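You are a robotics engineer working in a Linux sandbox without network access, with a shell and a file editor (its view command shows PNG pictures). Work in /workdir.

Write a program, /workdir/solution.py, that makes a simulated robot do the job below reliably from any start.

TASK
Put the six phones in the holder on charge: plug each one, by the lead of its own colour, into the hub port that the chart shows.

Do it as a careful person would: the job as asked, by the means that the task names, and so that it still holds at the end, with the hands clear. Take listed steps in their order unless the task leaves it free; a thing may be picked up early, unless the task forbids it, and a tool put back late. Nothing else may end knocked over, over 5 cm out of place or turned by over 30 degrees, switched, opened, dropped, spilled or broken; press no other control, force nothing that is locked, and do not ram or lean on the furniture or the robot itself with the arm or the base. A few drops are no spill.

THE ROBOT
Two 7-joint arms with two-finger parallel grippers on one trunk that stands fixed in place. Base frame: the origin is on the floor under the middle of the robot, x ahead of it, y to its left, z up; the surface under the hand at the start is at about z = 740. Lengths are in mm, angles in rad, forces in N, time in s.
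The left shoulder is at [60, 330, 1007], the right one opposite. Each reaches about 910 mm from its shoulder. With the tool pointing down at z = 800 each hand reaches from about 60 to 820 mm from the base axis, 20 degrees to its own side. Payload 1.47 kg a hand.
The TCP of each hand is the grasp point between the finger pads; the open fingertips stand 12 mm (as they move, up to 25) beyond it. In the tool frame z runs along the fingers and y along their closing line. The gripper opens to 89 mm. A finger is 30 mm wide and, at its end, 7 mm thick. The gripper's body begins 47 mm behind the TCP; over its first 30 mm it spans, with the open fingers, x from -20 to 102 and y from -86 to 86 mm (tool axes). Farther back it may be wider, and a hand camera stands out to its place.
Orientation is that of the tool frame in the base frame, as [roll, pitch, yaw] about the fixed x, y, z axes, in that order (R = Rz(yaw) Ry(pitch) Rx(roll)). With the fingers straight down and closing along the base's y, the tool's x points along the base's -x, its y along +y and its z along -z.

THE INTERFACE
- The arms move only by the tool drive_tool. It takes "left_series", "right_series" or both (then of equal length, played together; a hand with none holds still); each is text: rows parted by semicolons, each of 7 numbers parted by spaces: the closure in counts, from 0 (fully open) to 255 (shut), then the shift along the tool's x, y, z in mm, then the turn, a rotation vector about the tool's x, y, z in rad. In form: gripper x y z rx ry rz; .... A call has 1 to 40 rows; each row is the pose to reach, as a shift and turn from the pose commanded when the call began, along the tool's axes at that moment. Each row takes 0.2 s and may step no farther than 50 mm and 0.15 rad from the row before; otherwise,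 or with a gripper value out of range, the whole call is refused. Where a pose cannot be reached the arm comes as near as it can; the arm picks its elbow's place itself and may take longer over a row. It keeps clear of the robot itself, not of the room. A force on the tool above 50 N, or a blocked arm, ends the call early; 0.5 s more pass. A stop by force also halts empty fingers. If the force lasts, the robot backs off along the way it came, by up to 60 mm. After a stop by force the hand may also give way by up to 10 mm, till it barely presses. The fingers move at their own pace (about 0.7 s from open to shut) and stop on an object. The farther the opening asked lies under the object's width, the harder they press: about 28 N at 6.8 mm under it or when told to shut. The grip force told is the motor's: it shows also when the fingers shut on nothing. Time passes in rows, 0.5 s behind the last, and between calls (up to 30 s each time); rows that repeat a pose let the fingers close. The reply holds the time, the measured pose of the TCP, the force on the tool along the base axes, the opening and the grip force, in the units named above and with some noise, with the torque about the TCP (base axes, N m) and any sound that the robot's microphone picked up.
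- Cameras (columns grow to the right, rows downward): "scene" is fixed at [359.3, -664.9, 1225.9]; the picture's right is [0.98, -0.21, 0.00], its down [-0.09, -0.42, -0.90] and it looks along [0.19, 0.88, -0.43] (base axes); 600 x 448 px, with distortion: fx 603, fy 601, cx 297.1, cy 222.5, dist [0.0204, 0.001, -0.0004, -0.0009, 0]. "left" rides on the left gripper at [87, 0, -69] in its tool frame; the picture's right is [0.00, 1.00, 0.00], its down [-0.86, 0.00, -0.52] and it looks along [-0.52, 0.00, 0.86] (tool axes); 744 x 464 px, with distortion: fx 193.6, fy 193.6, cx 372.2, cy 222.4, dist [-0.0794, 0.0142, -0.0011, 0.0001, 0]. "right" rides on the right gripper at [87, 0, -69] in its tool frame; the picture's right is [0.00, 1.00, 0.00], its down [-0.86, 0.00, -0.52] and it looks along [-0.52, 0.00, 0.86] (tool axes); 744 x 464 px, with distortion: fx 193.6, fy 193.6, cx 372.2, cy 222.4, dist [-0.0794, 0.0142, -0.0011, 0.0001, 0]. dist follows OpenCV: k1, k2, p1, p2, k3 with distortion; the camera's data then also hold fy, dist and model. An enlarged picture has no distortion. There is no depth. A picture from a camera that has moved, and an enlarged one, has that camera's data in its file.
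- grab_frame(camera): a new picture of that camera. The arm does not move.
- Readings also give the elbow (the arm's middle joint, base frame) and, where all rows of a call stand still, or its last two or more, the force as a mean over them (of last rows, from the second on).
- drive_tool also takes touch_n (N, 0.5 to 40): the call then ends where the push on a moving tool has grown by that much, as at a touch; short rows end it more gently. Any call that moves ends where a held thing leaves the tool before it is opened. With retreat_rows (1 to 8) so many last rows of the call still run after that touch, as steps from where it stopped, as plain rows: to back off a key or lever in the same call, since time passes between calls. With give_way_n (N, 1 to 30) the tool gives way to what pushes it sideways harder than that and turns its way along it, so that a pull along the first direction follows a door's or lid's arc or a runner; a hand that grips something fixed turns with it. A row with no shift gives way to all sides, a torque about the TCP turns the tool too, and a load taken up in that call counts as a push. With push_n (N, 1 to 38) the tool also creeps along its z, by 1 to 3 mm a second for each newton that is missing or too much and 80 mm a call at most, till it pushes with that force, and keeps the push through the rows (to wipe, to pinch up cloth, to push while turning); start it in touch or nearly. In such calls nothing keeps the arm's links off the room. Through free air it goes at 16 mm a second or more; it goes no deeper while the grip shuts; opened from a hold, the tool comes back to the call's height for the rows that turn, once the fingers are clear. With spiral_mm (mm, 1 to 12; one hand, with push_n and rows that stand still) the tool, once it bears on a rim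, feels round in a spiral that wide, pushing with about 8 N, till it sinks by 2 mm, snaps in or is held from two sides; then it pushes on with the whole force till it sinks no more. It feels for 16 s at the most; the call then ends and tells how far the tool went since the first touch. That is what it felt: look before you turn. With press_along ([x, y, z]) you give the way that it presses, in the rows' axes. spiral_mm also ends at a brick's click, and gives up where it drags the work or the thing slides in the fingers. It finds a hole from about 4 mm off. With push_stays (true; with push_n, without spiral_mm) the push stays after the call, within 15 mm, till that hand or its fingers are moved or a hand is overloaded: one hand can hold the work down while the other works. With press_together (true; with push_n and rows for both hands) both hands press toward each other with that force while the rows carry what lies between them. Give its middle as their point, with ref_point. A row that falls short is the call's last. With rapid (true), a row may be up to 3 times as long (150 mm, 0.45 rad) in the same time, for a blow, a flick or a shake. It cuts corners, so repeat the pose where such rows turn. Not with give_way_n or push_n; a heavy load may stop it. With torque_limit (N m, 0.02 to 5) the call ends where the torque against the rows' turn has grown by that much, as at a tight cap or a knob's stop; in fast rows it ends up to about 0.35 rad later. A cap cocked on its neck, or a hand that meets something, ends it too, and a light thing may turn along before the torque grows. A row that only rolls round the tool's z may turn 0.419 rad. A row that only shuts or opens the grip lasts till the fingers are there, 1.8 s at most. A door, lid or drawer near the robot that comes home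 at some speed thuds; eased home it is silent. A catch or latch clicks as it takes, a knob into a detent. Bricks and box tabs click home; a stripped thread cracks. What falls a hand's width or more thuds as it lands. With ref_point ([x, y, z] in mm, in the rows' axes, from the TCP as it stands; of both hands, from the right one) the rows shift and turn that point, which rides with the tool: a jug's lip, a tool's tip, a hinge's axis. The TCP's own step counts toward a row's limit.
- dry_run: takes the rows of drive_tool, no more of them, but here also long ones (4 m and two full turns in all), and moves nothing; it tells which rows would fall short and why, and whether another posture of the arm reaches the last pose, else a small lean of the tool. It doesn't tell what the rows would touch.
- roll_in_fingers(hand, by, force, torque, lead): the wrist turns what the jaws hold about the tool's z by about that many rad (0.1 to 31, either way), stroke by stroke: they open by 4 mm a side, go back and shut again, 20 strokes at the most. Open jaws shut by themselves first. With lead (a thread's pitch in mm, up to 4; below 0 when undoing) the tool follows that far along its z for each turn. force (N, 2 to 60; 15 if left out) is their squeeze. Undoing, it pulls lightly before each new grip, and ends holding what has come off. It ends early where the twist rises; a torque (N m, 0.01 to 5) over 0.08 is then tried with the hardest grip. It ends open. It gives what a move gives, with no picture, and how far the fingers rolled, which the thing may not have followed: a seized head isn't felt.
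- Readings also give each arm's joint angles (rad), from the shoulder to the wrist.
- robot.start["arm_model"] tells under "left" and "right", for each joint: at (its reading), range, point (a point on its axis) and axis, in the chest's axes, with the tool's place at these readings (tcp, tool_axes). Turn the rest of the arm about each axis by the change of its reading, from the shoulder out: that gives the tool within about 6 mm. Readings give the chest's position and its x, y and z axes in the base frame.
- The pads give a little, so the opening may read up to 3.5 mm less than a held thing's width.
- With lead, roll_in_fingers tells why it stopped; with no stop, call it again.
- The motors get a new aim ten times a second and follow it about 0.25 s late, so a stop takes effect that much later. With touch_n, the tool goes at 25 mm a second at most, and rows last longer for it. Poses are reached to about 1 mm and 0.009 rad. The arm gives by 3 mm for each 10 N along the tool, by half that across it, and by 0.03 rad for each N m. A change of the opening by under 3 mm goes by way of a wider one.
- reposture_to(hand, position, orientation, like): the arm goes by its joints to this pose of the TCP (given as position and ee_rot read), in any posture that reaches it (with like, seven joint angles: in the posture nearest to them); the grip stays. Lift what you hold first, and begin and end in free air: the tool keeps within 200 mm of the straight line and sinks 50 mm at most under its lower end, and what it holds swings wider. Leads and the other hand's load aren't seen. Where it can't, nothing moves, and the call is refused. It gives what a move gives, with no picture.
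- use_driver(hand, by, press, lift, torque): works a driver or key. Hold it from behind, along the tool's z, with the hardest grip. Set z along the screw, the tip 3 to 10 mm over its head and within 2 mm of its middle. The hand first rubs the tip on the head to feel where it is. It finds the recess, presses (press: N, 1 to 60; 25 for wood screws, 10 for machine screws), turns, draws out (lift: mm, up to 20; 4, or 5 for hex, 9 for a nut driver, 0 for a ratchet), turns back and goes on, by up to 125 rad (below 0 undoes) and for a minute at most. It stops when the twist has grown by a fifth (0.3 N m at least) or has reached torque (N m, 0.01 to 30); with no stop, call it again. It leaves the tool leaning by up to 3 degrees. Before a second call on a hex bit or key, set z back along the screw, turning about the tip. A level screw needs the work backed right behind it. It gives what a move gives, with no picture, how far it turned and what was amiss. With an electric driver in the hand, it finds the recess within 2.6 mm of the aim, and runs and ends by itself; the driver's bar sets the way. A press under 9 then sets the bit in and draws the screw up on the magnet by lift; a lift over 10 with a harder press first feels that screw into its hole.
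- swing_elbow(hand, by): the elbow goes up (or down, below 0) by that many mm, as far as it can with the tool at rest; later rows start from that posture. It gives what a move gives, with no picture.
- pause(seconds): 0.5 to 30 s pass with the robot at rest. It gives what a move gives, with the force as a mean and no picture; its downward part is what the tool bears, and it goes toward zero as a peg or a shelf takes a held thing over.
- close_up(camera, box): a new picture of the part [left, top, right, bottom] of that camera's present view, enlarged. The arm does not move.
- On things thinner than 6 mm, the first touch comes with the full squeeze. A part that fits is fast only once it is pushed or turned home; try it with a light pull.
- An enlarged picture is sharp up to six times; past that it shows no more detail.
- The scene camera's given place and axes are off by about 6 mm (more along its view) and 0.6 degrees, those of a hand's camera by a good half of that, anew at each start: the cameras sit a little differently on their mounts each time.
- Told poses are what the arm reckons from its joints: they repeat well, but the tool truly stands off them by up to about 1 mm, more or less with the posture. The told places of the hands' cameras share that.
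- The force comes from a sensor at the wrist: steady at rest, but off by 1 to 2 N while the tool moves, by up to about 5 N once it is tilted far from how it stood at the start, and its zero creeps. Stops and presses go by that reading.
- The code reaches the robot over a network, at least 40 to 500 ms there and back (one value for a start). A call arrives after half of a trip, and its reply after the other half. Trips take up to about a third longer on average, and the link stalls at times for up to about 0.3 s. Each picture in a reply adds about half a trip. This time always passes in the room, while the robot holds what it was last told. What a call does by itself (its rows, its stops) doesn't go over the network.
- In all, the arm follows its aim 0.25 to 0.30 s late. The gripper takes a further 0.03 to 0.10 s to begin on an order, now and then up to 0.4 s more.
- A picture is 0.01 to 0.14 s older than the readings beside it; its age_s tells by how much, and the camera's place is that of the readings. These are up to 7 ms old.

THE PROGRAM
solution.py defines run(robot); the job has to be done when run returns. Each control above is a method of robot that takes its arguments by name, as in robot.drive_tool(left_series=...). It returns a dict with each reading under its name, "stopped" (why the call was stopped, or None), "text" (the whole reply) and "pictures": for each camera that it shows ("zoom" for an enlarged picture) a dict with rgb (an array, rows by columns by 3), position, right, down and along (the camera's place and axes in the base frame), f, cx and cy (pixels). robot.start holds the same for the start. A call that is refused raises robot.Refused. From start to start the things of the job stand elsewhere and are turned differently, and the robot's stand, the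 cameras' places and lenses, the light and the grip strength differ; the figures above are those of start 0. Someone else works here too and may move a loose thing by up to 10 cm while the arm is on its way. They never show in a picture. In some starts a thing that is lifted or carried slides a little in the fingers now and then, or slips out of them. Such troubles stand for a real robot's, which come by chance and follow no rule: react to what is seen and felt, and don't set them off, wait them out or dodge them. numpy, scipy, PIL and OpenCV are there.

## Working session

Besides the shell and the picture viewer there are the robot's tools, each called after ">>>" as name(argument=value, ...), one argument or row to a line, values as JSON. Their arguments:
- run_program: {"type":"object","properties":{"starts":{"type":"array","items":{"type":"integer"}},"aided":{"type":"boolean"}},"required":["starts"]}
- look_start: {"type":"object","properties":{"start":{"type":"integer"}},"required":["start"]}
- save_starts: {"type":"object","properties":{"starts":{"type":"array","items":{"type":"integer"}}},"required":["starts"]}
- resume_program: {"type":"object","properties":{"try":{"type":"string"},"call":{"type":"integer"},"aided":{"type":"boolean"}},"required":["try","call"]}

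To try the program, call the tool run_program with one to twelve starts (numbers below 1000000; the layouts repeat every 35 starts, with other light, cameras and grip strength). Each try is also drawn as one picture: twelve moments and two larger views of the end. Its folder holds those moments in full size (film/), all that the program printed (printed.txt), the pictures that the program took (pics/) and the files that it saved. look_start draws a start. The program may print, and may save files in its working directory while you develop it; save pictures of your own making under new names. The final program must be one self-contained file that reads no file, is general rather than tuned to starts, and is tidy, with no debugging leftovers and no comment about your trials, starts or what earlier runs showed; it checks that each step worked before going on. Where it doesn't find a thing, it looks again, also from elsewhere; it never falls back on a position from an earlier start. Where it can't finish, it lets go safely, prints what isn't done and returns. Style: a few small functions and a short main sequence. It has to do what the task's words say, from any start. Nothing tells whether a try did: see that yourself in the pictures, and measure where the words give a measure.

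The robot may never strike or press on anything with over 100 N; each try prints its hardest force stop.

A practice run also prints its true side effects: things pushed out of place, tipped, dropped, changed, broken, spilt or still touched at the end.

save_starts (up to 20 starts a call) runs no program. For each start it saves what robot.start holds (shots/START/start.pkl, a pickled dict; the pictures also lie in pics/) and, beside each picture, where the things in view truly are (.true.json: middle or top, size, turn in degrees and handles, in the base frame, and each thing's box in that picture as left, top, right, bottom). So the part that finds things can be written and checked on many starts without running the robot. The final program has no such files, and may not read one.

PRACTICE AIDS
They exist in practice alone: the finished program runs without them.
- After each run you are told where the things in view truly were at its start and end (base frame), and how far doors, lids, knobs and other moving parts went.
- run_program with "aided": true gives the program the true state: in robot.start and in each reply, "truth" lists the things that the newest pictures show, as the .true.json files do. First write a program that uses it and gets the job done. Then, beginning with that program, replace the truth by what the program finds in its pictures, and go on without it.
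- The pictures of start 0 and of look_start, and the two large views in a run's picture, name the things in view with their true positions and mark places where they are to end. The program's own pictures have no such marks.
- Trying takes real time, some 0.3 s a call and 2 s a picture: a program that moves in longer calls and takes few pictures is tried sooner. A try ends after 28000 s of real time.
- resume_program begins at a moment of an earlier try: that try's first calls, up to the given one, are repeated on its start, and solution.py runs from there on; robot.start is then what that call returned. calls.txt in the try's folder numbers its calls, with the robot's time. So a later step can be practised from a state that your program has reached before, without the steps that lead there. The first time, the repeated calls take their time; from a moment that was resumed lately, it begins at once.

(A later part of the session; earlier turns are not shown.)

>>> run_program(
  starts=[50,51,53,55,57,64,67,68,69,74,84,96],
)

```text
start 50: the program ran to its end; ended at 1121 s after 640 calls; force stops 0; side effects: none; picture: runs/032_start50/film.png
truly, at the start (base frame, mm): red charging lead middle [389.0, 396.0, 741.0]; red wide plug middle [508.0, 417.0, 744.0], turned -84.0 degrees; red small plug middle [506.0, 380.0, 744.0], turned -94.0 degrees; blue charging lead middle [463.0, 251.0, 745.0]; blue wide plug middle [576.0, 288.0, 744.0], turned -82.0 degrees; blue small plug middle [585.0, 253.0, 745.0], turned -82.0 degrees; green charging lead middle [370.0, 309.0, 742.0]; green wide plug middle [478.0, 258.0, 744.0], turned -124.0 degrees; green small plug middle [459.0, 228.0, 744.0], turned -124.0 degrees; yellow charging lead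 middle [499.0, -61.0, 744.0]; yellow wide plug middle [603.0, -1.0, 744.0], turned -96.0 degrees; yellow small plug middle [600.0, -37.0, 744.0], turned -96.0 degrees; white charging lead middle [413.0, -104.0, 742.0]; white wide plug middle [531.0, -82.0, 744.0], turned -88.0 degrees; white small plug middle [536.0, -118.0, 745.0], turned -88.0 degrees; purple charging lead middle [374.0, -208.0, 742.0]
truly, at the end (base frame, mm): red charging lead middle [596.0, 154.0, 919.0]; red wide plug middle [494.0, 131.0, 788.0], turned 90.0 degrees; red small plug middle [654.0, 265.0, 888.0], turned 90.0 degrees; blue charging lead middle [609.0, 134.0, 892.0]; blue wide plug middle [494.0, 165.0, 788.0], turned 90.0 degrees; blue small plug middle [653.0, 191.0, 869.0], turned 171.0 degrees; green charging lead middle [618.0, 40.0, 876.0]; green wide plug middle [494.0, 63.0, 788.0], turned 90.0 degrees; green small plug middle [655.0, 117.0, 888.0], turned 90.0 degrees; yellow charging lead middle [590.0, 76.0, 858.0]; yellow wide plug middle [494.0, 97.0, 788.0], turned 91.0 degrees; yellow small plug middle [655.0, 43.0, 888.0], turned 90.0 degrees; white charging lead middle [599.0, -33.0, 843.0]; white wide plug middle [494.0, -5.0, 788.0], turned 90.0 degrees; white small plug middle [655.0, -31.0, 870.0], turned 87.0 degrees; purple charging lead middle [588.0, -49.0, 857.0]

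start 51: the program ran to its end; ended at 1010 s after 623 calls; force stops 0; side effects: none; picture: runs/032_start51/film.png
truly, at the start (base frame, mm): red charging lead middle [584.0, 309.0, 742.0]; red wide plug middle [691.0, 338.0, 744.0], turned -65.0 degrees; red small plug middle [707.0, 306.0, 744.0], turned -65.0 degrees; blue charging lead middle [468.0, 257.0, 743.0]; blue wide plug middle [586.0, 284.0, 744.0], turned -84.0 degrees; blue small plug middle [589.0, 249.0, 745.0], turned -86.0 degrees; green charging lead middle [477.0, 205.0, 743.0]; green wide plug middle [597.0, 210.0, 744.0], turned -93.0 degrees; green small plug middle [592.0, 174.0, 744.0], turned -96.0 degrees; yellow charging lead middle [550.0, -130.0, 742.0]; yellow wide plug middle [634.0, -44.0, 744.0], turned -53.0 degrees; yellow small plug middle [655.0, -73.0, 744.0], turned -53.0 degrees; white charging lead middle [438.0, -187.0, 743.0]; white wide plug middle [556.0, -177.0, 746.0], turned -95.0 degrees; white small plug middle [561.0, -213.0, 745.0], turned -93.0 degrees; purple charging lead middle [378.0, -247.0, 740.0]
truly, at the end (base frame, mm): red charging lead middle [659.0, 95.0, 894.0]; red wide plug middle [544.0, 81.0, 788.0], turned 89.0 degrees; red small plug middle [704.0, 215.0, 888.0], turned 90.0 degrees; blue charging lead middle [666.0, 78.0, 856.0]; blue wide plug middle [544.0, 115.0, 788.0], turned 90.0 degrees; blue small plug middle [705.0, 141.0, 869.0], turned 84.0 degrees; green charging lead middle [658.0, 70.0, 842.0]; green wide plug middle [544.0, 13.0, 788.0], turned -91.0 degrees; green small plug middle [705.0, 67.0, 888.0], turned 91.0 degrees; yellow charging lead middle [644.0, -33.0, 846.0]; yellow wide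 plug middle [544.0, 47.0, 788.0], turned 90.0 degrees; yellow small plug middle [705.0, -7.0, 888.0], turned 89.0 degrees; white charging lead middle [650.0, -85.0, 837.0]; white wide plug middle [544.0, -55.0, 788.0], turned 91.0 degrees; white small plug middle [705.0, -81.0, 869.0], turned 88.0 degrees; purple charging lead middle [638.0, -98.0, 854.0]

start 53: the program ran to its end; ended at 786 s after 522 calls; force stops 0; side effects: none; picture: runs/032_start53/film.png
truly, at the start (base frame, mm): red charging lead middle [399.0, 271.0, 742.0]; red wide plug middle [534.0, 296.0, 744.0], turned -86.0 degrees; red small plug middle [496.0, 247.0, 744.0], turned -75.0 degrees; blue charging lead middle [481.0, 244.0, 743.0]; blue wide plug middle [598.0, 273.0, 744.0], turned -84.0 degrees; blue small plug middle [603.0, 240.0, 745.0], turned -86.0 degrees; green charging lead middle [510.0, 186.0, 742.0]; green wide plug middle [630.0, 168.0, 744.0], turned -108.0 degrees; green small plug middle [618.0, 134.0, 744.0], turned -108.0 degrees; yellow charging lead middle [534.0, -103.0, 742.0]; yellow wide plug middle [649.0, -62.0, 744.0], turned -99.0 degrees; yellow small plug middle [642.0, -98.0, 744.0], turned -99.0 degrees; white charging lead middle [524.0, -183.0, 742.0]; white wide plug middle [644.0, -175.0, 744.0], turned -95.0 degrees; white small plug middle [644.0, -211.0, 745.0], turned -95.0 degrees; purple charging lead middle [527.0, -285.0, 742.0]
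truly, at the end (base frame, mm): red charging lead middle [638.0, 107.0, 925.0]; red wide plug middle [544.0, 81.0, 788.0], turned 90.0 degrees; red small plug middle [704.0, 215.0, 888.0], turned 90.0 degrees; blue charging lead middle [636.0, 69.0, 900.0]; blue wide plug middle [544.0, 115.0, 788.0], turned 91.0 degrees; blue small plug middle [704.0, 141.0, 869.0], turned 91.0 degrees; green charging lead middle [668.0, -4.0, 869.0]; green wide plug middle [544.0, 13.0, 788.0], turned 89.0 degrees; green small plug middle [705.0, 67.0, 888.0], turned 90.0 degrees; yellow charging lead middle [627.0, 26.0, 855.0]; yellow wide plug middle [544.0, 47.0, 788.0], turned 91.0 degrees; yellow small plug middle [705.0, -7.0, 888.0], turned 91.0 degrees; white charging lead middle [641.0, -82.0, 838.0]; white wide plug middle [544.0, -55.0, 788.0], turned 91.0 degrees; white small plug middle [705.0, -81.0, 869.0], turned 92.0 degrees; purple charging lead middle [635.0, -102.0, 856.0]

start 55: the program ran to its end; ended at 834 s after 565 calls; force stops 0; side effects: none; picture: runs/032_start55/film.png
truly, at the start (base frame, mm): red charging lead middle [378.0, 332.0, 739.0]; red wide plug middle [497.0, 342.0, 744.0], turned -94.0 degrees; red small plug middle [495.0, 306.0, 744.0], turned -94.0 degrees; blue charging lead middle [564.0, 234.0, 745.0]; blue wide plug middle [658.0, 308.0, 744.0], turned -62.0 degrees; blue small plug middle [677.0, 278.0, 745.0], turned -62.0 degrees; green charging lead middle [442.0, 225.0, 742.0]; green wide plug middle [561.0, 216.0, 744.0], turned -103.0 degrees; green small plug middle [553.0, 181.0, 744.0], turned -103.0 degrees; yellow charging lead middle [525.0, -118.0, 742.0]; yellow wide plug middle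 [624.0, -50.0, 744.0], turned -79.0 degrees; yellow small plug middle [631.0, -85.0, 744.0], turned -79.0 degrees; white charging lead middle [386.0, -209.0, 740.0]; white wide plug middle [500.0, -173.0, 744.0], turned -81.0 degrees; white small plug middle [509.0, -207.0, 745.0], turned -81.0 degrees; purple charging lead middle [637.0, -210.0, 742.0]
truly, at the end (base frame, mm): red charging lead middle [635.0, 108.0, 927.0]; red wide plug middle [544.0, 81.0, 788.0], turned 89.0 degrees; red small plug middle [704.0, 215.0, 888.0], turned 89.0 degrees; blue charging lead middle [623.0, 103.0, 867.0]; blue wide plug middle [544.0, 115.0, 788.0], turned -90.0 degrees; blue small plug middle [705.0, 141.0, 869.0], turned -72.0 degrees; green charging lead middle [653.0, -17.0, 888.0]; green wide plug middle [544.0, 13.0, 788.0], turned 89.0 degrees; green small plug middle [705.0, 67.0, 888.0], turned 91.0 degrees; yellow charging lead middle [624.0, 26.0, 843.0]; yellow wide plug middle [542.0, 47.0, 788.0], turned 90.0 degrees; yellow small plug middle [705.0, -7.0, 888.0], turned 90.0 degrees; white charging lead middle [643.0, -35.0, 913.0]; white wide plug middle [544.0, -55.0, 788.0], turned 90.0 degrees; white small plug middle [705.0, -81.0, 869.0], turned 91.0 degrees; purple charging lead middle [625.0, -101.0, 867.0]

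start 57: the program ran to its end; ended at 1224 s after 769 calls; force stops 0; side effects: none; picture: runs/032_start57/film.png
truly, at the start (base frame, mm): red charging lead middle [571.0, 299.0, 744.0]; red wide plug middle [677.0, 348.0, 744.0], turned -65.0 degrees; red small plug middle [692.0, 315.0, 744.0], turned -65.0 degrees; blue charging lead middle [505.0, 285.0, 742.0]; blue wide plug middle [625.0, 276.0, 744.0], turned -103.0 degrees; blue small plug middle [620.0, 241.0, 745.0], turned -103.0 degrees; green charging lead middle [428.0, 184.0, 742.0]; green wide plug middle [547.0, 202.0, 744.0], turned -90.0 degrees; green small plug middle [547.0, 166.0, 744.0], turned -90.0 degrees; yellow charging lead middle [548.0, -159.0, 742.0]; yellow wide plug middle [639.0, -80.0, 744.0], turned -58.0 degrees; yellow small plug middle [658.0, -111.0, 744.0], turned -58.0 degrees; white charging lead middle [498.0, -253.0, 742.0]; white wide plug middle [603.0, -196.0, 744.0], turned -70.0 degrees; white small plug middle [619.0, -229.0, 745.0], turned -70.0 degrees; purple charging lead middle [582.0, -209.0, 746.0]
truly, at the end (base frame, mm): red charging lead middle [657.0, 97.0, 903.0]; red wide plug middle [544.0, 81.0, 788.0], turned 89.0 degrees; red small plug middle [705.0, 215.0, 888.0], turned 90.0 degrees; blue charging lead middle [667.0, 79.0, 853.0]; blue wide plug middle [544.0, 116.0, 788.0], turned 89.0 degrees; blue small plug middle [705.0, 141.0, 869.0], turned 88.0 degrees; green charging lead middle [640.0, 46.0, 844.0]; green wide plug middle [543.0, 13.0, 788.0], turned -91.0 degrees; green small plug middle [704.0, 67.0, 888.0], turned -90.0 degrees; yellow charging lead middle [658.0, -20.0, 845.0]; yellow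 wide plug middle [544.0, 47.0, 788.0], turned 90.0 degrees; yellow small plug middle [705.0, -7.0, 888.0], turned 87.0 degrees; white charging lead middle [653.0, -90.0, 838.0]; white wide plug middle [544.0, -55.0, 788.0], turned 91.0 degrees; white small plug middle [705.0, -81.0, 869.0], turned 101.0 degrees; purple charging lead middle [633.0, -106.0, 850.0]

start 64: the program ran to its end; ended at 842 s after 517 calls; force stops 0; side effects: none; picture: runs/032_start64/film.png
truly, at the start (base frame, mm): red charging lead middle [543.0, 361.0, 742.0]; red wide plug middle [662.0, 381.0, 744.0], turned -94.0 degrees; red small plug middle [661.0, 344.0, 744.0], turned -87.0 degrees; blue charging lead middle [465.0, 368.0, 745.0]; blue wide plug middle [583.0, 346.0, 748.0], turned -109.0 degrees; blue small plug middle [577.0, 315.0, 745.0], turned -109.0 degrees; green charging lead middle [461.0, 237.0, 742.0]; green wide plug middle [580.0, 250.0, 744.0], turned -92.0 degrees; green small plug middle [578.0, 214.0, 744.0], turned -92.0 degrees; yellow charging lead middle [461.0, -50.0, 746.0]; yellow wide plug middle [577.0, -30.0, 744.0], turned -119.0 degrees; yellow small plug middle [559.0, -62.0, 744.0], turned -119.0 degrees; white charging lead middle [482.0, -84.0, 742.0]; white wide plug middle [599.0, -111.0, 744.0], turned -111.0 degrees; white small plug middle [589.0, -145.0, 745.0], turned -111.0 degrees; purple charging lead middle [369.0, -191.0, 742.0]
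truly, at the end (base frame, mm): red charging lead middle [602.0, 153.0, 912.0]; red wide plug middle [494.0, 131.0, 788.0], turned 89.0 degrees; red small plug middle [655.0, 265.0, 888.0], turned 90.0 degrees; blue charging lead middle [591.0, 117.0, 892.0]; blue wide plug middle [494.0, 165.0, 788.0], turned 90.0 degrees; blue small plug middle [655.0, 191.0, 869.0], turned 93.0 degrees; green charging lead middle [609.0, 36.0, 883.0]; green wide plug middle [494.0, 63.0, 788.0], turned 90.0 degrees; green small plug middle [655.0, 117.0, 888.0], turned 90.0 degrees; yellow charging lead middle [561.0, 84.0, 846.0]; yellow wide plug middle [492.0, 97.0, 789.0], turned 90.0 degrees; yellow small plug middle [655.0, 43.0, 888.0], turned 91.0 degrees; white charging lead middle [599.0, -34.0, 843.0]; white wide plug middle [494.0, -5.0, 788.0], turned 90.0 degrees; white small plug middle [655.0, -31.0, 869.0], turned 92.0 degrees; purple charging lead middle [586.0, -50.0, 856.0]

start 67: the program ran to its end; ended at 1558 s after 903 calls; force stops 0; side effects: none; picture: runs/032_start67/film.png
truly, at the start (base frame, mm): red charging lead middle [487.0, 368.0, 741.0]; red wide plug middle [607.0, 369.0, 744.0], turned -98.0 degrees; red small plug middle [601.0, 333.0, 744.0], turned -98.0 degrees; blue charging lead middle [437.0, 306.0, 742.0]; blue wide plug middle [555.0, 284.0, 744.0], turned -109.0 degrees; blue small plug middle [546.0, 249.0, 745.0], turned -109.0 degrees; green charging lead middle [566.0, 165.0, 742.0]; green wide plug middle [622.0, 102.0, 744.0], turned -92.0 degrees; green small plug middle [620.0, 66.0, 744.0], turned -92.0 degrees; yellow charging lead middle [426.0, -107.0, 742.0]; yellow wide plug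 middle [546.0, -111.0, 744.0], turned -101.0 degrees; yellow small plug middle [539.0, -147.0, 744.0], turned -101.0 degrees; white charging lead middle [429.0, -243.0, 742.0]; white wide plug middle [537.0, -190.0, 744.0], turned -73.0 degrees; white small plug middle [551.0, -223.0, 745.0], turned -73.0 degrees; purple charging lead middle [564.0, -267.0, 742.0]
truly, at the end (base frame, mm): red charging lead middle [659.0, 108.0, 907.0]; red wide plug middle [544.0, 81.0, 788.0], turned 89.0 degrees; red small plug middle [704.0, 215.0, 888.0], turned 90.0 degrees; blue charging lead middle [642.0, 66.0, 890.0]; blue wide plug middle [544.0, 115.0, 788.0], turned 89.0 degrees; blue small plug middle [705.0, 141.0, 869.0], turned 90.0 degrees; green charging lead middle [634.0, 77.0, 841.0]; green wide plug middle [543.0, 13.0, 788.0], turned -91.0 degrees; green small plug middle [705.0, 67.0, 888.0], turned 90.0 degrees; yellow charging lead middle [650.0, 12.0, 844.0]; yellow wide plug middle [544.0, 47.0, 788.0], turned 90.0 degrees; yellow small plug middle [705.0, -7.0, 888.0], turned 90.0 degrees; white charging lead middle [667.0, -69.0, 837.0]; white wide plug middle [544.0, -55.0, 788.0], turned -90.0 degrees; white small plug middle [705.0, -81.0, 869.0], turned -2.0 degrees; purple charging lead middle [639.0, -99.0, 855.0]
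Not done: the yellow lead's plug for the hub; it lies out of sight or out of reach.

start 68: the program ran to its end; ended at 1318 s after 742 calls; force stops 0; side effects: none; picture: runs/032_start68/film.png
truly, at the start (base frame, mm): red charging lead middle [639.0, 311.0, 744.0]; red wide plug middle [752.0, 332.0, 744.0], turned -77.0 degrees; red small plug middle [760.0, 297.0, 744.0], turned -77.0 degrees; blue charging lead middle [520.0, 329.0, 742.0]; blue wide plug middle [640.0, 320.0, 744.0], turned -103.0 degrees; blue small plug middle [635.0, 284.0, 745.0], turned -103.0 degrees; green charging lead middle [557.0, 184.0, 742.0]; green wide plug middle [625.0, 122.0, 744.0], turned -94.0 degrees; green small plug middle [622.0, 86.0, 744.0], turned -94.0 degrees; yellow charging lead middle [522.0, -99.0, 770.0]; yellow wide plug middle [625.0, -75.0, 744.0], turned -93.0 degrees; yellow small plug middle [622.0, -111.0, 744.0], turned -93.0 degrees; white charging lead middle [518.0, -167.0, 742.0]; white wide plug middle [636.0, -145.0, 744.0], turned -88.0 degrees; white small plug middle [641.0, -181.0, 745.0], turned -88.0 degrees; purple charging lead middle [593.0, -223.0, 742.0]
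truly, at the end (base frame, mm): red charging lead middle [661.0, 98.0, 898.0]; red wide plug middle [544.0, 81.0, 788.0], turned 89.0 degrees; red small plug middle [705.0, 215.0, 888.0], turned 89.0 degrees; blue charging lead middle [669.0, 139.0, 871.0]; blue wide plug middle [544.0, 115.0, 788.0], turned 90.0 degrees; blue small plug middle [705.0, 141.0, 869.0], turned 10.0 degrees; green charging lead middle [638.0, 78.0, 840.0]; green wide plug middle [544.0, 13.0, 788.0], turned -91.0 degrees; green small plug middle [705.0, 67.0, 888.0], turned 91.0 degrees; yellow charging lead middle [669.0, -16.0, 846.0]; yellow wide plug middle [544.0, 47.0, 788.0], turned -92.0 degrees; yellow small plug middle [705.0, -7.0, 888.0], turned 89.0 degrees; white charging lead middle [650.0, -78.0, 843.0]; white wide plug middle [544.0, -55.0, 788.0], turned 90.0 degrees; white small plug middle [705.0, -81.0, 869.0], turned 84.0 degrees; purple charging lead middle [639.0, -101.0, 858.0]

start 69: the program ran to its end; ended at 834 s after 563 calls; force stops 0; side effects: none; picture: runs/032_start69/film.png
truly, at the start (base frame, mm): red charging lead middle [439.0, 254.0, 744.0]; red wide plug middle [528.0, 336.0, 744.0], turned -57.0 degrees; red small plug middle [546.0, 306.0, 745.0], turned -55.0 degrees; blue charging lead middle [527.0, 270.0, 743.0]; blue wide plug middle [640.0, 311.0, 744.0], turned -78.0 degrees; blue small plug middle [650.0, 276.0, 745.0], turned -79.0 degrees; green charging lead middle [507.0, 207.0, 744.0]; green wide plug middle [626.0, 207.0, 744.0], turned -96.0 degrees; green small plug middle [621.0, 171.0, 744.0], turned -98.0 degrees; yellow charging lead middle [582.0, -85.0, 744.0]; yellow wide plug middle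 [634.0, 2.0, 744.0], turned -106.0 degrees; yellow small plug middle [623.0, -33.0, 744.0], turned -106.0 degrees; white charging lead middle [524.0, -176.0, 742.0]; white wide plug middle [640.0, -145.0, 744.0], turned -84.0 degrees; white small plug middle [648.0, -181.0, 745.0], turned -84.0 degrees; purple charging lead middle [566.0, -284.0, 742.0]
truly, at the end (base frame, mm): red charging lead middle [639.0, 107.0, 925.0]; red wide plug middle [544.0, 81.0, 788.0], turned 90.0 degrees; red small plug middle [705.0, 215.0, 888.0], turned 91.0 degrees; blue charging lead middle [633.0, 70.0, 904.0]; blue wide plug middle [544.0, 115.0, 788.0], turned 89.0 degrees; blue small plug middle [705.0, 141.0, 869.0], turned 87.0 degrees; green charging lead middle [655.0, 7.0, 874.0]; green wide plug middle [544.0, 14.0, 788.0], turned 90.0 degrees; green small plug middle [705.0, 67.0, 888.0], turned 90.0 degrees; yellow charging lead middle [659.0, 50.0, 837.0]; yellow wide plug middle [545.0, 47.0, 788.0], turned 90.0 degrees; yellow small plug middle [705.0, -7.0, 888.0], turned 92.0 degrees; white charging lead middle [649.0, -79.0, 843.0]; white wide plug middle [544.0, -55.0, 788.0], turned 90.0 degrees; white small plug middle [705.0, -81.0, 869.0], turned 93.0 degrees; purple charging lead middle [638.0, -100.0, 857.0]

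start 74: the program ran to its end; ended at 865 s after 542 calls; force stops 0; side effects: none; picture: runs/032_start74/film.png
truly, at the start (base frame, mm): red charging lead middle [427.0, 329.0, 742.0]; red wide plug middle [547.0, 333.0, 744.0], turned -97.0 degrees; red small plug middle [543.0, 297.0, 744.0], turned -97.0 degrees; blue charging lead middle [511.0, 265.0, 742.0]; blue wide plug middle [631.0, 283.0, 744.0], turned -94.0 degrees; blue small plug middle [632.0, 247.0, 745.0], turned -94.0 degrees; green charging lead middle [512.0, 188.0, 742.0]; green wide plug middle [630.0, 165.0, 744.0], turned -109.0 degrees; green small plug middle [618.0, 131.0, 744.0], turned -109.0 degrees; yellow charging lead middle [533.0, -37.0, 758.0]; yellow wide plug middle [619.0, -49.0, 744.0], turned -83.0 degrees; yellow small plug middle [623.0, -84.0, 744.0], turned -83.0 degrees; white charging lead middle [530.0, -142.0, 742.0]; white wide plug middle [649.0, -123.0, 744.0], turned -89.0 degrees; white small plug middle [652.0, -159.0, 745.0], turned -89.0 degrees; purple charging lead middle [480.0, -279.0, 742.0]
truly, at the end (base frame, mm): red charging lead middle [642.0, 106.0, 922.0]; red wide plug middle [544.0, 81.0, 788.0], turned 89.0 degrees; red small plug middle [705.0, 215.0, 888.0], turned 90.0 degrees; blue charging lead middle [647.0, 71.0, 894.0]; blue wide plug middle [544.0, 115.0, 788.0], turned 89.0 degrees; blue small plug middle [705.0, 141.0, 869.0], turned 92.0 degrees; green charging lead middle [670.0, -3.0, 866.0]; green wide plug middle [544.0, 13.0, 788.0], turned 88.0 degrees; green small plug middle [705.0, 67.0, 888.0], turned 90.0 degrees; yellow charging lead middle [646.0, -1.0, 825.0]; yellow wide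 plug middle [545.0, 47.0, 788.0], turned 91.0 degrees; yellow small plug middle [705.0, -7.0, 888.0], turned 91.0 degrees; white charging lead middle [649.0, -74.0, 844.0]; white wide plug middle [544.0, -55.0, 788.0], turned 90.0 degrees; white small plug middle [705.0, -80.0, 869.0], turned 86.0 degrees; purple charging lead middle [639.0, -99.0, 856.0]

start 84: the program ran to its end; ended at 799 s after 527 calls; force stops 0; side effects: none; picture: runs/032_start84/film.png
truly, at the start (base frame, mm): red charging lead middle [419.0, 342.0, 742.0]; red wide plug middle [527.0, 376.0, 744.0], turned -84.0 degrees; red small plug middle [545.0, 341.0, 744.0], turned -84.0 degrees; blue charging lead middle [309.0, 379.0, 743.0]; blue wide plug middle [430.0, 382.0, 744.0], turned -97.0 degrees; blue small plug middle [427.0, 342.0, 745.0], turned -100.0 degrees; green charging lead middle [404.0, 230.0, 743.0]; green wide plug middle [474.0, 182.0, 744.0], turned -78.0 degrees; green small plug middle [482.0, 147.0, 744.0], turned -78.0 degrees; yellow charging lead middle [415.0, -53.0, 743.0]; yellow wide plug middle [477.0, 49.0, 744.0], turned -71.0 degrees; yellow small plug middle [488.0, 14.0, 744.0], turned -72.0 degrees; white charging lead middle [287.0, -187.0, 742.0]; white wide plug middle [396.0, -136.0, 744.0], turned -74.0 degrees; white small plug middle [410.0, -169.0, 745.0], turned -74.0 degrees; purple charging lead middle [439.0, -191.0, 742.0]
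truly, at the end (base frame, mm): red charging lead middle [502.0, 153.0, 913.0]; red wide plug middle [394.0, 131.0, 788.0], turned 89.0 degrees; red small plug middle [555.0, 265.0, 888.0], turned 90.0 degrees; blue charging lead middle [487.0, 118.0, 898.0]; blue wide plug middle [394.0, 165.0, 788.0], turned 89.0 degrees; blue small plug middle [555.0, 191.0, 869.0], turned 89.0 degrees; green charging lead middle [509.0, 123.0, 836.0]; green wide plug middle [394.0, 63.0, 788.0], turned -91.0 degrees; green small plug middle [555.0, 117.0, 888.0], turned 91.0 degrees; yellow charging lead middle [500.0, 92.0, 837.0]; yellow wide plug middle [394.0, 97.0, 788.0], turned 89.0 degrees; yellow small plug middle [554.0, 43.0, 888.0], turned 90.0 degrees; white charging lead middle [479.0, -24.0, 883.0]; white wide plug middle [394.0, -5.0, 788.0], turned 90.0 degrees; white small plug middle [555.0, -31.0, 869.0], turned 99.0 degrees; purple charging lead middle [465.0, -52.0, 881.0]

start 96: the program ran to its end; ended at 871 s after 515 calls; force stops 0; side effects: none; picture: runs/032_start96/film.png
truly, at the start (base frame, mm): red charging lead middle [473.0, 481.0, 741.0]; red wide plug middle [589.0, 452.0, 744.0], turned -112.0 degrees; red small plug middle [576.0, 419.0, 744.0], turned -112.0 degrees; blue charging lead middle [362.0, 387.0, 742.0]; blue wide plug middle [482.0, 376.0, 744.0], turned -104.0 degrees; blue small plug middle [477.0, 340.0, 745.0], turned -104.0 degrees; green charging lead middle [449.0, 266.0, 742.0]; green wide plug middle [569.0, 276.0, 744.0], turned -94.0 degrees; green small plug middle [566.0, 240.0, 744.0], turned -94.0 degrees; yellow charging lead middle [508.0, 1.0, 743.0]; yellow wide plug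 middle [601.0, 73.0, 744.0], turned -96.0 degrees; yellow small plug middle [597.0, 37.0, 744.0], turned -96.0 degrees; white charging lead middle [412.0, -78.0, 742.0]; white wide plug middle [529.0, -71.0, 744.0], turned -94.0 degrees; white small plug middle [534.0, -106.0, 745.0], turned -98.0 degrees; purple charging lead middle [413.0, -108.0, 744.0]
truly, at the end (base frame, mm): red charging lead middle [595.0, 205.0, 919.0]; red wide plug middle [494.0, 181.0, 788.0], turned 90.0 degrees; red small plug middle [654.0, 315.0, 888.0], turned 89.0 degrees; blue charging lead middle [584.0, 170.0, 903.0]; blue wide plug middle [494.0, 215.0, 788.0], turned 90.0 degrees; blue small plug middle [655.0, 241.0, 869.0], turned 96.0 degrees; green charging lead middle [622.0, 102.0, 861.0]; green wide plug middle [494.0, 113.0, 788.0], turned 90.0 degrees; green small plug middle [655.0, 167.0, 888.0], turned 89.0 degrees; yellow charging lead middle [595.0, 141.0, 842.0]; yellow wide plug middle [495.0, 147.0, 788.0], turned 90.0 degrees; yellow small plug middle [655.0, 94.0, 888.0], turned 91.0 degrees; white charging lead middle [594.0, 35.0, 857.0]; white wide plug middle [494.0, 45.0, 788.0], turned 90.0 degrees; white small plug middle [655.0, 19.0, 869.0], turned 94.0 degrees; purple charging lead middle [584.0, 2.0, 866.0]
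```

```bash
cd /workdir; export PYTHONPATH=$PYTHONPATH:/workdir:/workdir/tmp; python3 sm.py 032 2>&1 | head -120
```

```text
## 50: snaps 12 refusals 9 END cpu 105 real 2643
    green fetch@118 srch5 wide [489. 251.3 747.5] yaw=-34 dip=1 roll=-0 s=0.77 t=1.6 w=16.4
    green let_go@145 
    blue hand_over@332 hang1/1 | no plug hangs from it
    blue hand_over@351 hang1/1 | no plug hangs from it
    blue let_go@369 
    blue hand_over@408 hang2/1 near 0.25 [-0.21 0.03 0.04] 0.66 w=16.0 | NOTRAVEL
## 51: snaps 12 refusals 5 END cpu 96 real 2470
    survey:leant,the arm ran into something
    yellow hand_over@64 hang3/2 near 0.25 [-0.01 0.04 -0.01] 0.86 w=15.9
    yellow plug_in@115 held 0.8 moved [ 1.9 -1.1 1.4] sock [ 0.2 -0.4 0. ] 0.99 poke 1.0 rim 0.3 phone 7.2 snap | NOTRAVEL; OUTWARD
    green hand_over@153 hang4/2 near 0.25 [-0.2 -0.28 -0.01] 0.41 w=0.0 | the fingers missed it
    green hand_over@189 hang4/2 near 0.25 [-0. -0.03 0.03] 0.74 w=15.5
    red fetch@496 srch1 wide [703.8 342.8 745.4] yaw=25 dip=1 roll=0 s=0.87 t=0.4 w=15.9 | NOTRAVELx9
    red let_go@512 | NOTRAVEL
## 53: snaps 12 refusals 3 END cpu 78 real 2034
## 55: snaps 12 refusals 6 END cpu 90 real 2232
    blue fetch@277 srch1 cable [615.5 116.8 742. ] yaw=120 dip=-0 roll=0 s=0.80 t=1.4 w=3.2 | NOTRAVELx31; way=-1
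    blue let_go@294 
    blue hand_over@322 hang2/2 near 0.25 [-0.14 0.27 -0.01] 0.54 w=16.0
## 57: snaps 12 refusals 6 END cpu 174 real 3044
    yellow fetch@48 srch1 flat [ 669.3 -103.6 744.1] yaw=33 dip=0 roll=-0 s=0.83 t=1.4 w=13.3 | NOTRAVELx7
    yellow hand_over@62 hang5/2 near 0.25 [-0.02 0.04 0. ] 0.74 w=15.9
    yellow plug_in@117 held 0.81 moved [-0.5 -1.8 -0.3] sock [ 0.4 -0.4 0. ] 0.99 poke 1.0 rim 0.1 phone 7.6 snap | NOTRAVEL; OUTWARD
    green hand_over@155 | thud; a plug slipped in the fingers
    green fetch@161 srch7 wide [602.4 160.5 745.5] yaw=-42 dip=2 roll=1 s=0.13 | NOTRAVELx15; it does not lie where it seemed to
    green fetch@187 srch7 cable [605.2 165.6 742. ] yaw=150 dip=-0 roll=0 s=0.73 t=5.4 w=0.0 | NOTRAVELx13; way=-1; the fingers missed it
    green fetch@221 srch7 cable [612.3 151.4 742. ] yaw=150 dip=-0 roll=0 s=0.74 t=1.4 w=2.3 | NOTRAVELx3; way=-1
    green let_go@255 
    white hand_over@357 hang6/2 near 0.25 [ 0.03 -0.17 0. ] 0.38 | its plug does not hang where it seemed to
    white hand_over@394 hang4/2 near 0.25 [ 0.03 0.1 -0.01] 0.79 w=15.9
    red fetch@627 srch1 wide [675.5 332.1 745.5] yaw=65 dip=1 roll=-0 s=0.87 t=-0.1 w=15.9 | NOTRAVELx9
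    red let_go@643 | NOTRAVEL
## 64: snaps 12 refusals 8 END cpu 75 real 2178
    red fetch@417 srch1 flat [675.9 346. 743.5] yaw=3 dip=1 roll=0 s=0.79 t=1.2 w=12.9 | NOTRAVELx2
## 67: snaps 12 refusals 4 END cpu 349 real 3464 ('yellow', 'hub')
    green hand_over@139 hang3/2 near 0.25 [ 0.07 0. -0.72] 0.83 w=15.9
    green plug_in@189 held 0.81 moved [-0.3 -0.4 -0.2] sock [-0.2 1.2 0. ] 0.8 poke 2.1 rim 0.4 phone 8.0 snap | NOTRAVEL; OUTWARD
    white fetch@210 srch1 round [ 562.2 -220.2 746.3] yaw=18 dip=-2 roll=1 s=0.79 t=3.9 | something lies close beside it
    white let_go@242 
    white hand_over@276 hang3/2 near 0.25 [-0.1 -0.22 0.05] 0.64 w=15.9
    white plug_in@324 held 0.67 moved [ 1.6 -2. 1.2] sock [-0.2 -0.4 0. ] 0.99 poke 0.2 rim 2.4 phone 17.7 snap | NOTRAVEL; OUTWARD
    yellow fetch@594 srch7 | it lies out of sight or out of reach
    yellow fetch@611 srch7 | it lies out of sight or out of reach
    yellow fetch@629 srch7 | it lies out of sight or out of reach
    yellow fetch@647 srch7 | it lies out of sight or out of reach
    yellow fetch@665 srch7 | it lies out of sight or out of reach
    yellow fetch@683 srch7 | it lies out of sight or out of reach
    yellow fetch@701 srch7 | it lies out of sight or out of reach
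    yellow fetch@719 srch7 | it lies out of sight or out of reach
    yellow fetch@737 srch7 | it lies out of sight or out of reach
    yellow fetch@755 srch7 | it lies out of sight or out of reach
    yellow fetch@773 srch7 | it lies out of sight or out of reach
    yellow fetch@791 srch7 | it lies out of sight or out of reach
    yellow fetch@809 srch7 | it lies out of sight or out of reach
    yellow fetch@827 srch7 | it lies out of sight or out of reach
    yellow fetch@845 srch7 | it lies out of sight or out of reach
    yellow fetch@863 srch7 | it lies out of sight or out of reach
## 68: snaps 12 refusals 4 END cpu 167 real 2921
    yellow hand_over@68 hang3/2 near 0.4 [-0.14 0.48 0.15] 0.81 w=16.0
    yellow plug_in@100 held 0.64 moved [-0.6 -1.4 -0.2] sock [-1. 1.6 0. ] 0.74 sock [ 0.8 -0.2 0. ] 0.65 poke 1.7 rim 0.9 hub 9.3 snap | HIDDENx2
    yellow plug_in@125 held 0.8 moved [ 0.4 -1.2 0.2] sock [-0.4 -0.2 0. ] 1.0 poke 1.8 rim 0.3 phone 7.5 snap | NOTRAVEL; OUTWARD
    green hand_over@161 hang3/2 near 0.25 [ 0. -0. -0.56] 0.74 w=16.0 | NOTRAVEL
    green plug_in@210 held 0.74 moved [-0. -1.6 0. ] sock [-0.4 -0.6 0. ] 0.55 sock [-0.2 1.2 0. ] 0.8 poke 1.2 rim -0.1 phone 8.4 snap | NOTRAVEL; HIDDEN; OUTWARD
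    blue fetch@308 srch1 round [646.4 281.7 744.8] yaw=-13 dip=-2 roll=0 s=0.70 t=4.7 | something lies close beside it
    blue fetch@324 srch1 wide [652.3 317.4 744.8] yaw=-13 dip=1 roll=-0 s=0.84 t=3.7 | something lies close beside it
    blue fetch@340 srch5 round [645.4 282.1 745.7] yaw=-13 dip=-1 roll=1 s=0.78 t=4.0 w=0.0 | the fingers missed it
    blue fetch@369 srch5 cable [492.3 312.9 742. ] yaw=165 dip=-0 roll=0 s=0.80 t=1.1 w=2.0
    blue let_go@396 | a plug slipped in the fingers
    blue fetch@401 srch1 round [497.7 324.2 744.6] yaw=168 dip=3 roll=1 s=0.71 t=9.7 | thud; something lies close beside it
    blue fetch@417 srch1 wide [520.9 295.9 744.2] yaw=-153 dip=-0 roll=-0 s=0.68 t=4.3 w=16.0 | NOROUTEx2; NOTRAVELx10
    blue let_go@434 
    blue hand_over@467 hang3/2 near 0.25 [ 0.1 -0.21 -0.05] 0.73 w=16.0
    blue plug_in@512 held 0.74 moved [-1.1 -1.4 -0.6] sock [0.2 0. 0. ] 0.92 poke 0.6 rim 1.1 phone 15.4 snap | NOTRAVEL; OUTWARD
    purple fetch@533 srch1 flat [ 722.7 -257.2 744.6] yaw=-6 dip=0 roll=-0 s=0.80 t=0.7 w=13.2 | NOTRAVELx2
    red fetch@608 srch2 wide [763.7 336.1 744.1] yaw=23 dip=1 roll=-0 s=0.86 t=1.1 w=16.0 | NOTRAVELx9
    red let_go@628 | NOTRAVELx2
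## 69: snaps 12 refusals 6 END cpu 81 real 2144
    yellow hand_over@67 hang5/3 near 0.25 [-0.3 -0.14 -0.8 ] 0.66 w=16.0 | NOTRAVEL
    green hand_over@169 hang2/2 near 0.25 [ 0.01 -0. -0.11] 0.78 w=15.6
    green plug_in@220 held 0.83 moved [ 1.4 -0.7 0.9] sock [-1. -1. 0.] 0.98 poke 2.0 rim 0.3 phone 7.8 snap | NOTRAVEL; OUTWARD
    blue hand_over@333 hang1/1 near 0.25 [ 0. 0.05 -0.01] 0.79 w=15.6 | NOTRAVEL
## 74: snaps 12 refusals 4 END cpu 79 real 2172
    yellow hand_over@64 hang4/2 near 0.25 [-0.1 -0.27 0.57] 0.77 w=16.0
    green plug_in@171 held 0.86 moved [ 0.6 -1.8 0.3] sock [-0.4 0.4 0. ] 0.65 sock [ 0.6 -0.4 0. ] 0.69 poke 0.2 rim 0.6 hub 9.4 snap | HIDDENx2
## 84: snaps 12 refusals 0 END cpu 78 real 2182
    green hand_over@139 hang3/2 near 0.25 [-0.03 0.03 -0.66] 0.67 w=16.0
    green plug_in@187 held 0.73 moved [-0.8 -0.4 -0.6] sock [-0.2 0.8 0. ] 0.99 poke -0.5 rim 0.6 phone 7.9 snap | NOTRAVEL; OUTWARD
    blue plug_in@334 held 0.79 moved [ 0.6 -1. 0.4] sock [-0.6 -0.4 0. ] 0.91 poke -2.9 rim 2.1 phone 16.2 snap | SHORT
    purple fetch@354 srch1 flat [ 559.9 -210.8 744.2] yaw=-19 dip=1 roll=-0 s=0.77 t=0.8 w=13.2 | NOTRAVELx3
    red fetch@431 srch1 flat [557.9 343.6 745.5] yaw=6 dip=1 roll=0 s=0.82 t=-0.1 w=13.2 | NOTRAVEL
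    red plug_in@486 held 0.78 moved [-1.2 -0.8 -0.7] sock [-1. -0.4 0. ] 0.99 poke 0.2 rim 0.7 phone 8.1 snap | SHORT
## 96: snaps 12 refusals 3 END cpu 76 real 2139
    yellow hand_over@64 hang1/1 near 0.25 [-0.34 -0.09 -0.5 ] 0.85 w=16.1 | NOTRAVEL
    blue fetch@268 srch3 round [488.1 338.4 746.7] yaw=-14 dip=-1 roll=-0 s=0.75 t=-0.3 w=10.0
```

```bash
cd /workdir; ls; ls src; wc -l src/*
```

```text
__pycache__
base.py
dv.py
ex.py
geo.py
kin.py
lg.py
mk.sh
mkfinal.sh
mm.py
mont.py
pics
runs
shots
sm.py
solution.py
src
start0
t1.py
t2.py
tmp
a_head.py
b_arm.py
c_view.py
d_bench.py
d_hub.py
dev.py
e_plug.py
f_lead.py
f_survey.py
g_pick.py
h_hang.py
i_seat.py
y_main.py
z_dev.py
   67 src/a_head.py
  295 src/b_arm.py
   76 src/c_view.py
   46 src/d_bench.py
  122 src/d_hub.py
   30 src/dev.py
  205 src/e_plug.py
   30 src/f_lead.py
  101 src/f_survey.py
  145 src/g_pick.py
  186 src/h_hang.py
  177 src/i_seat.py
   87 src/y_main.py
   21 src/z_dev.py
 1588 total
```

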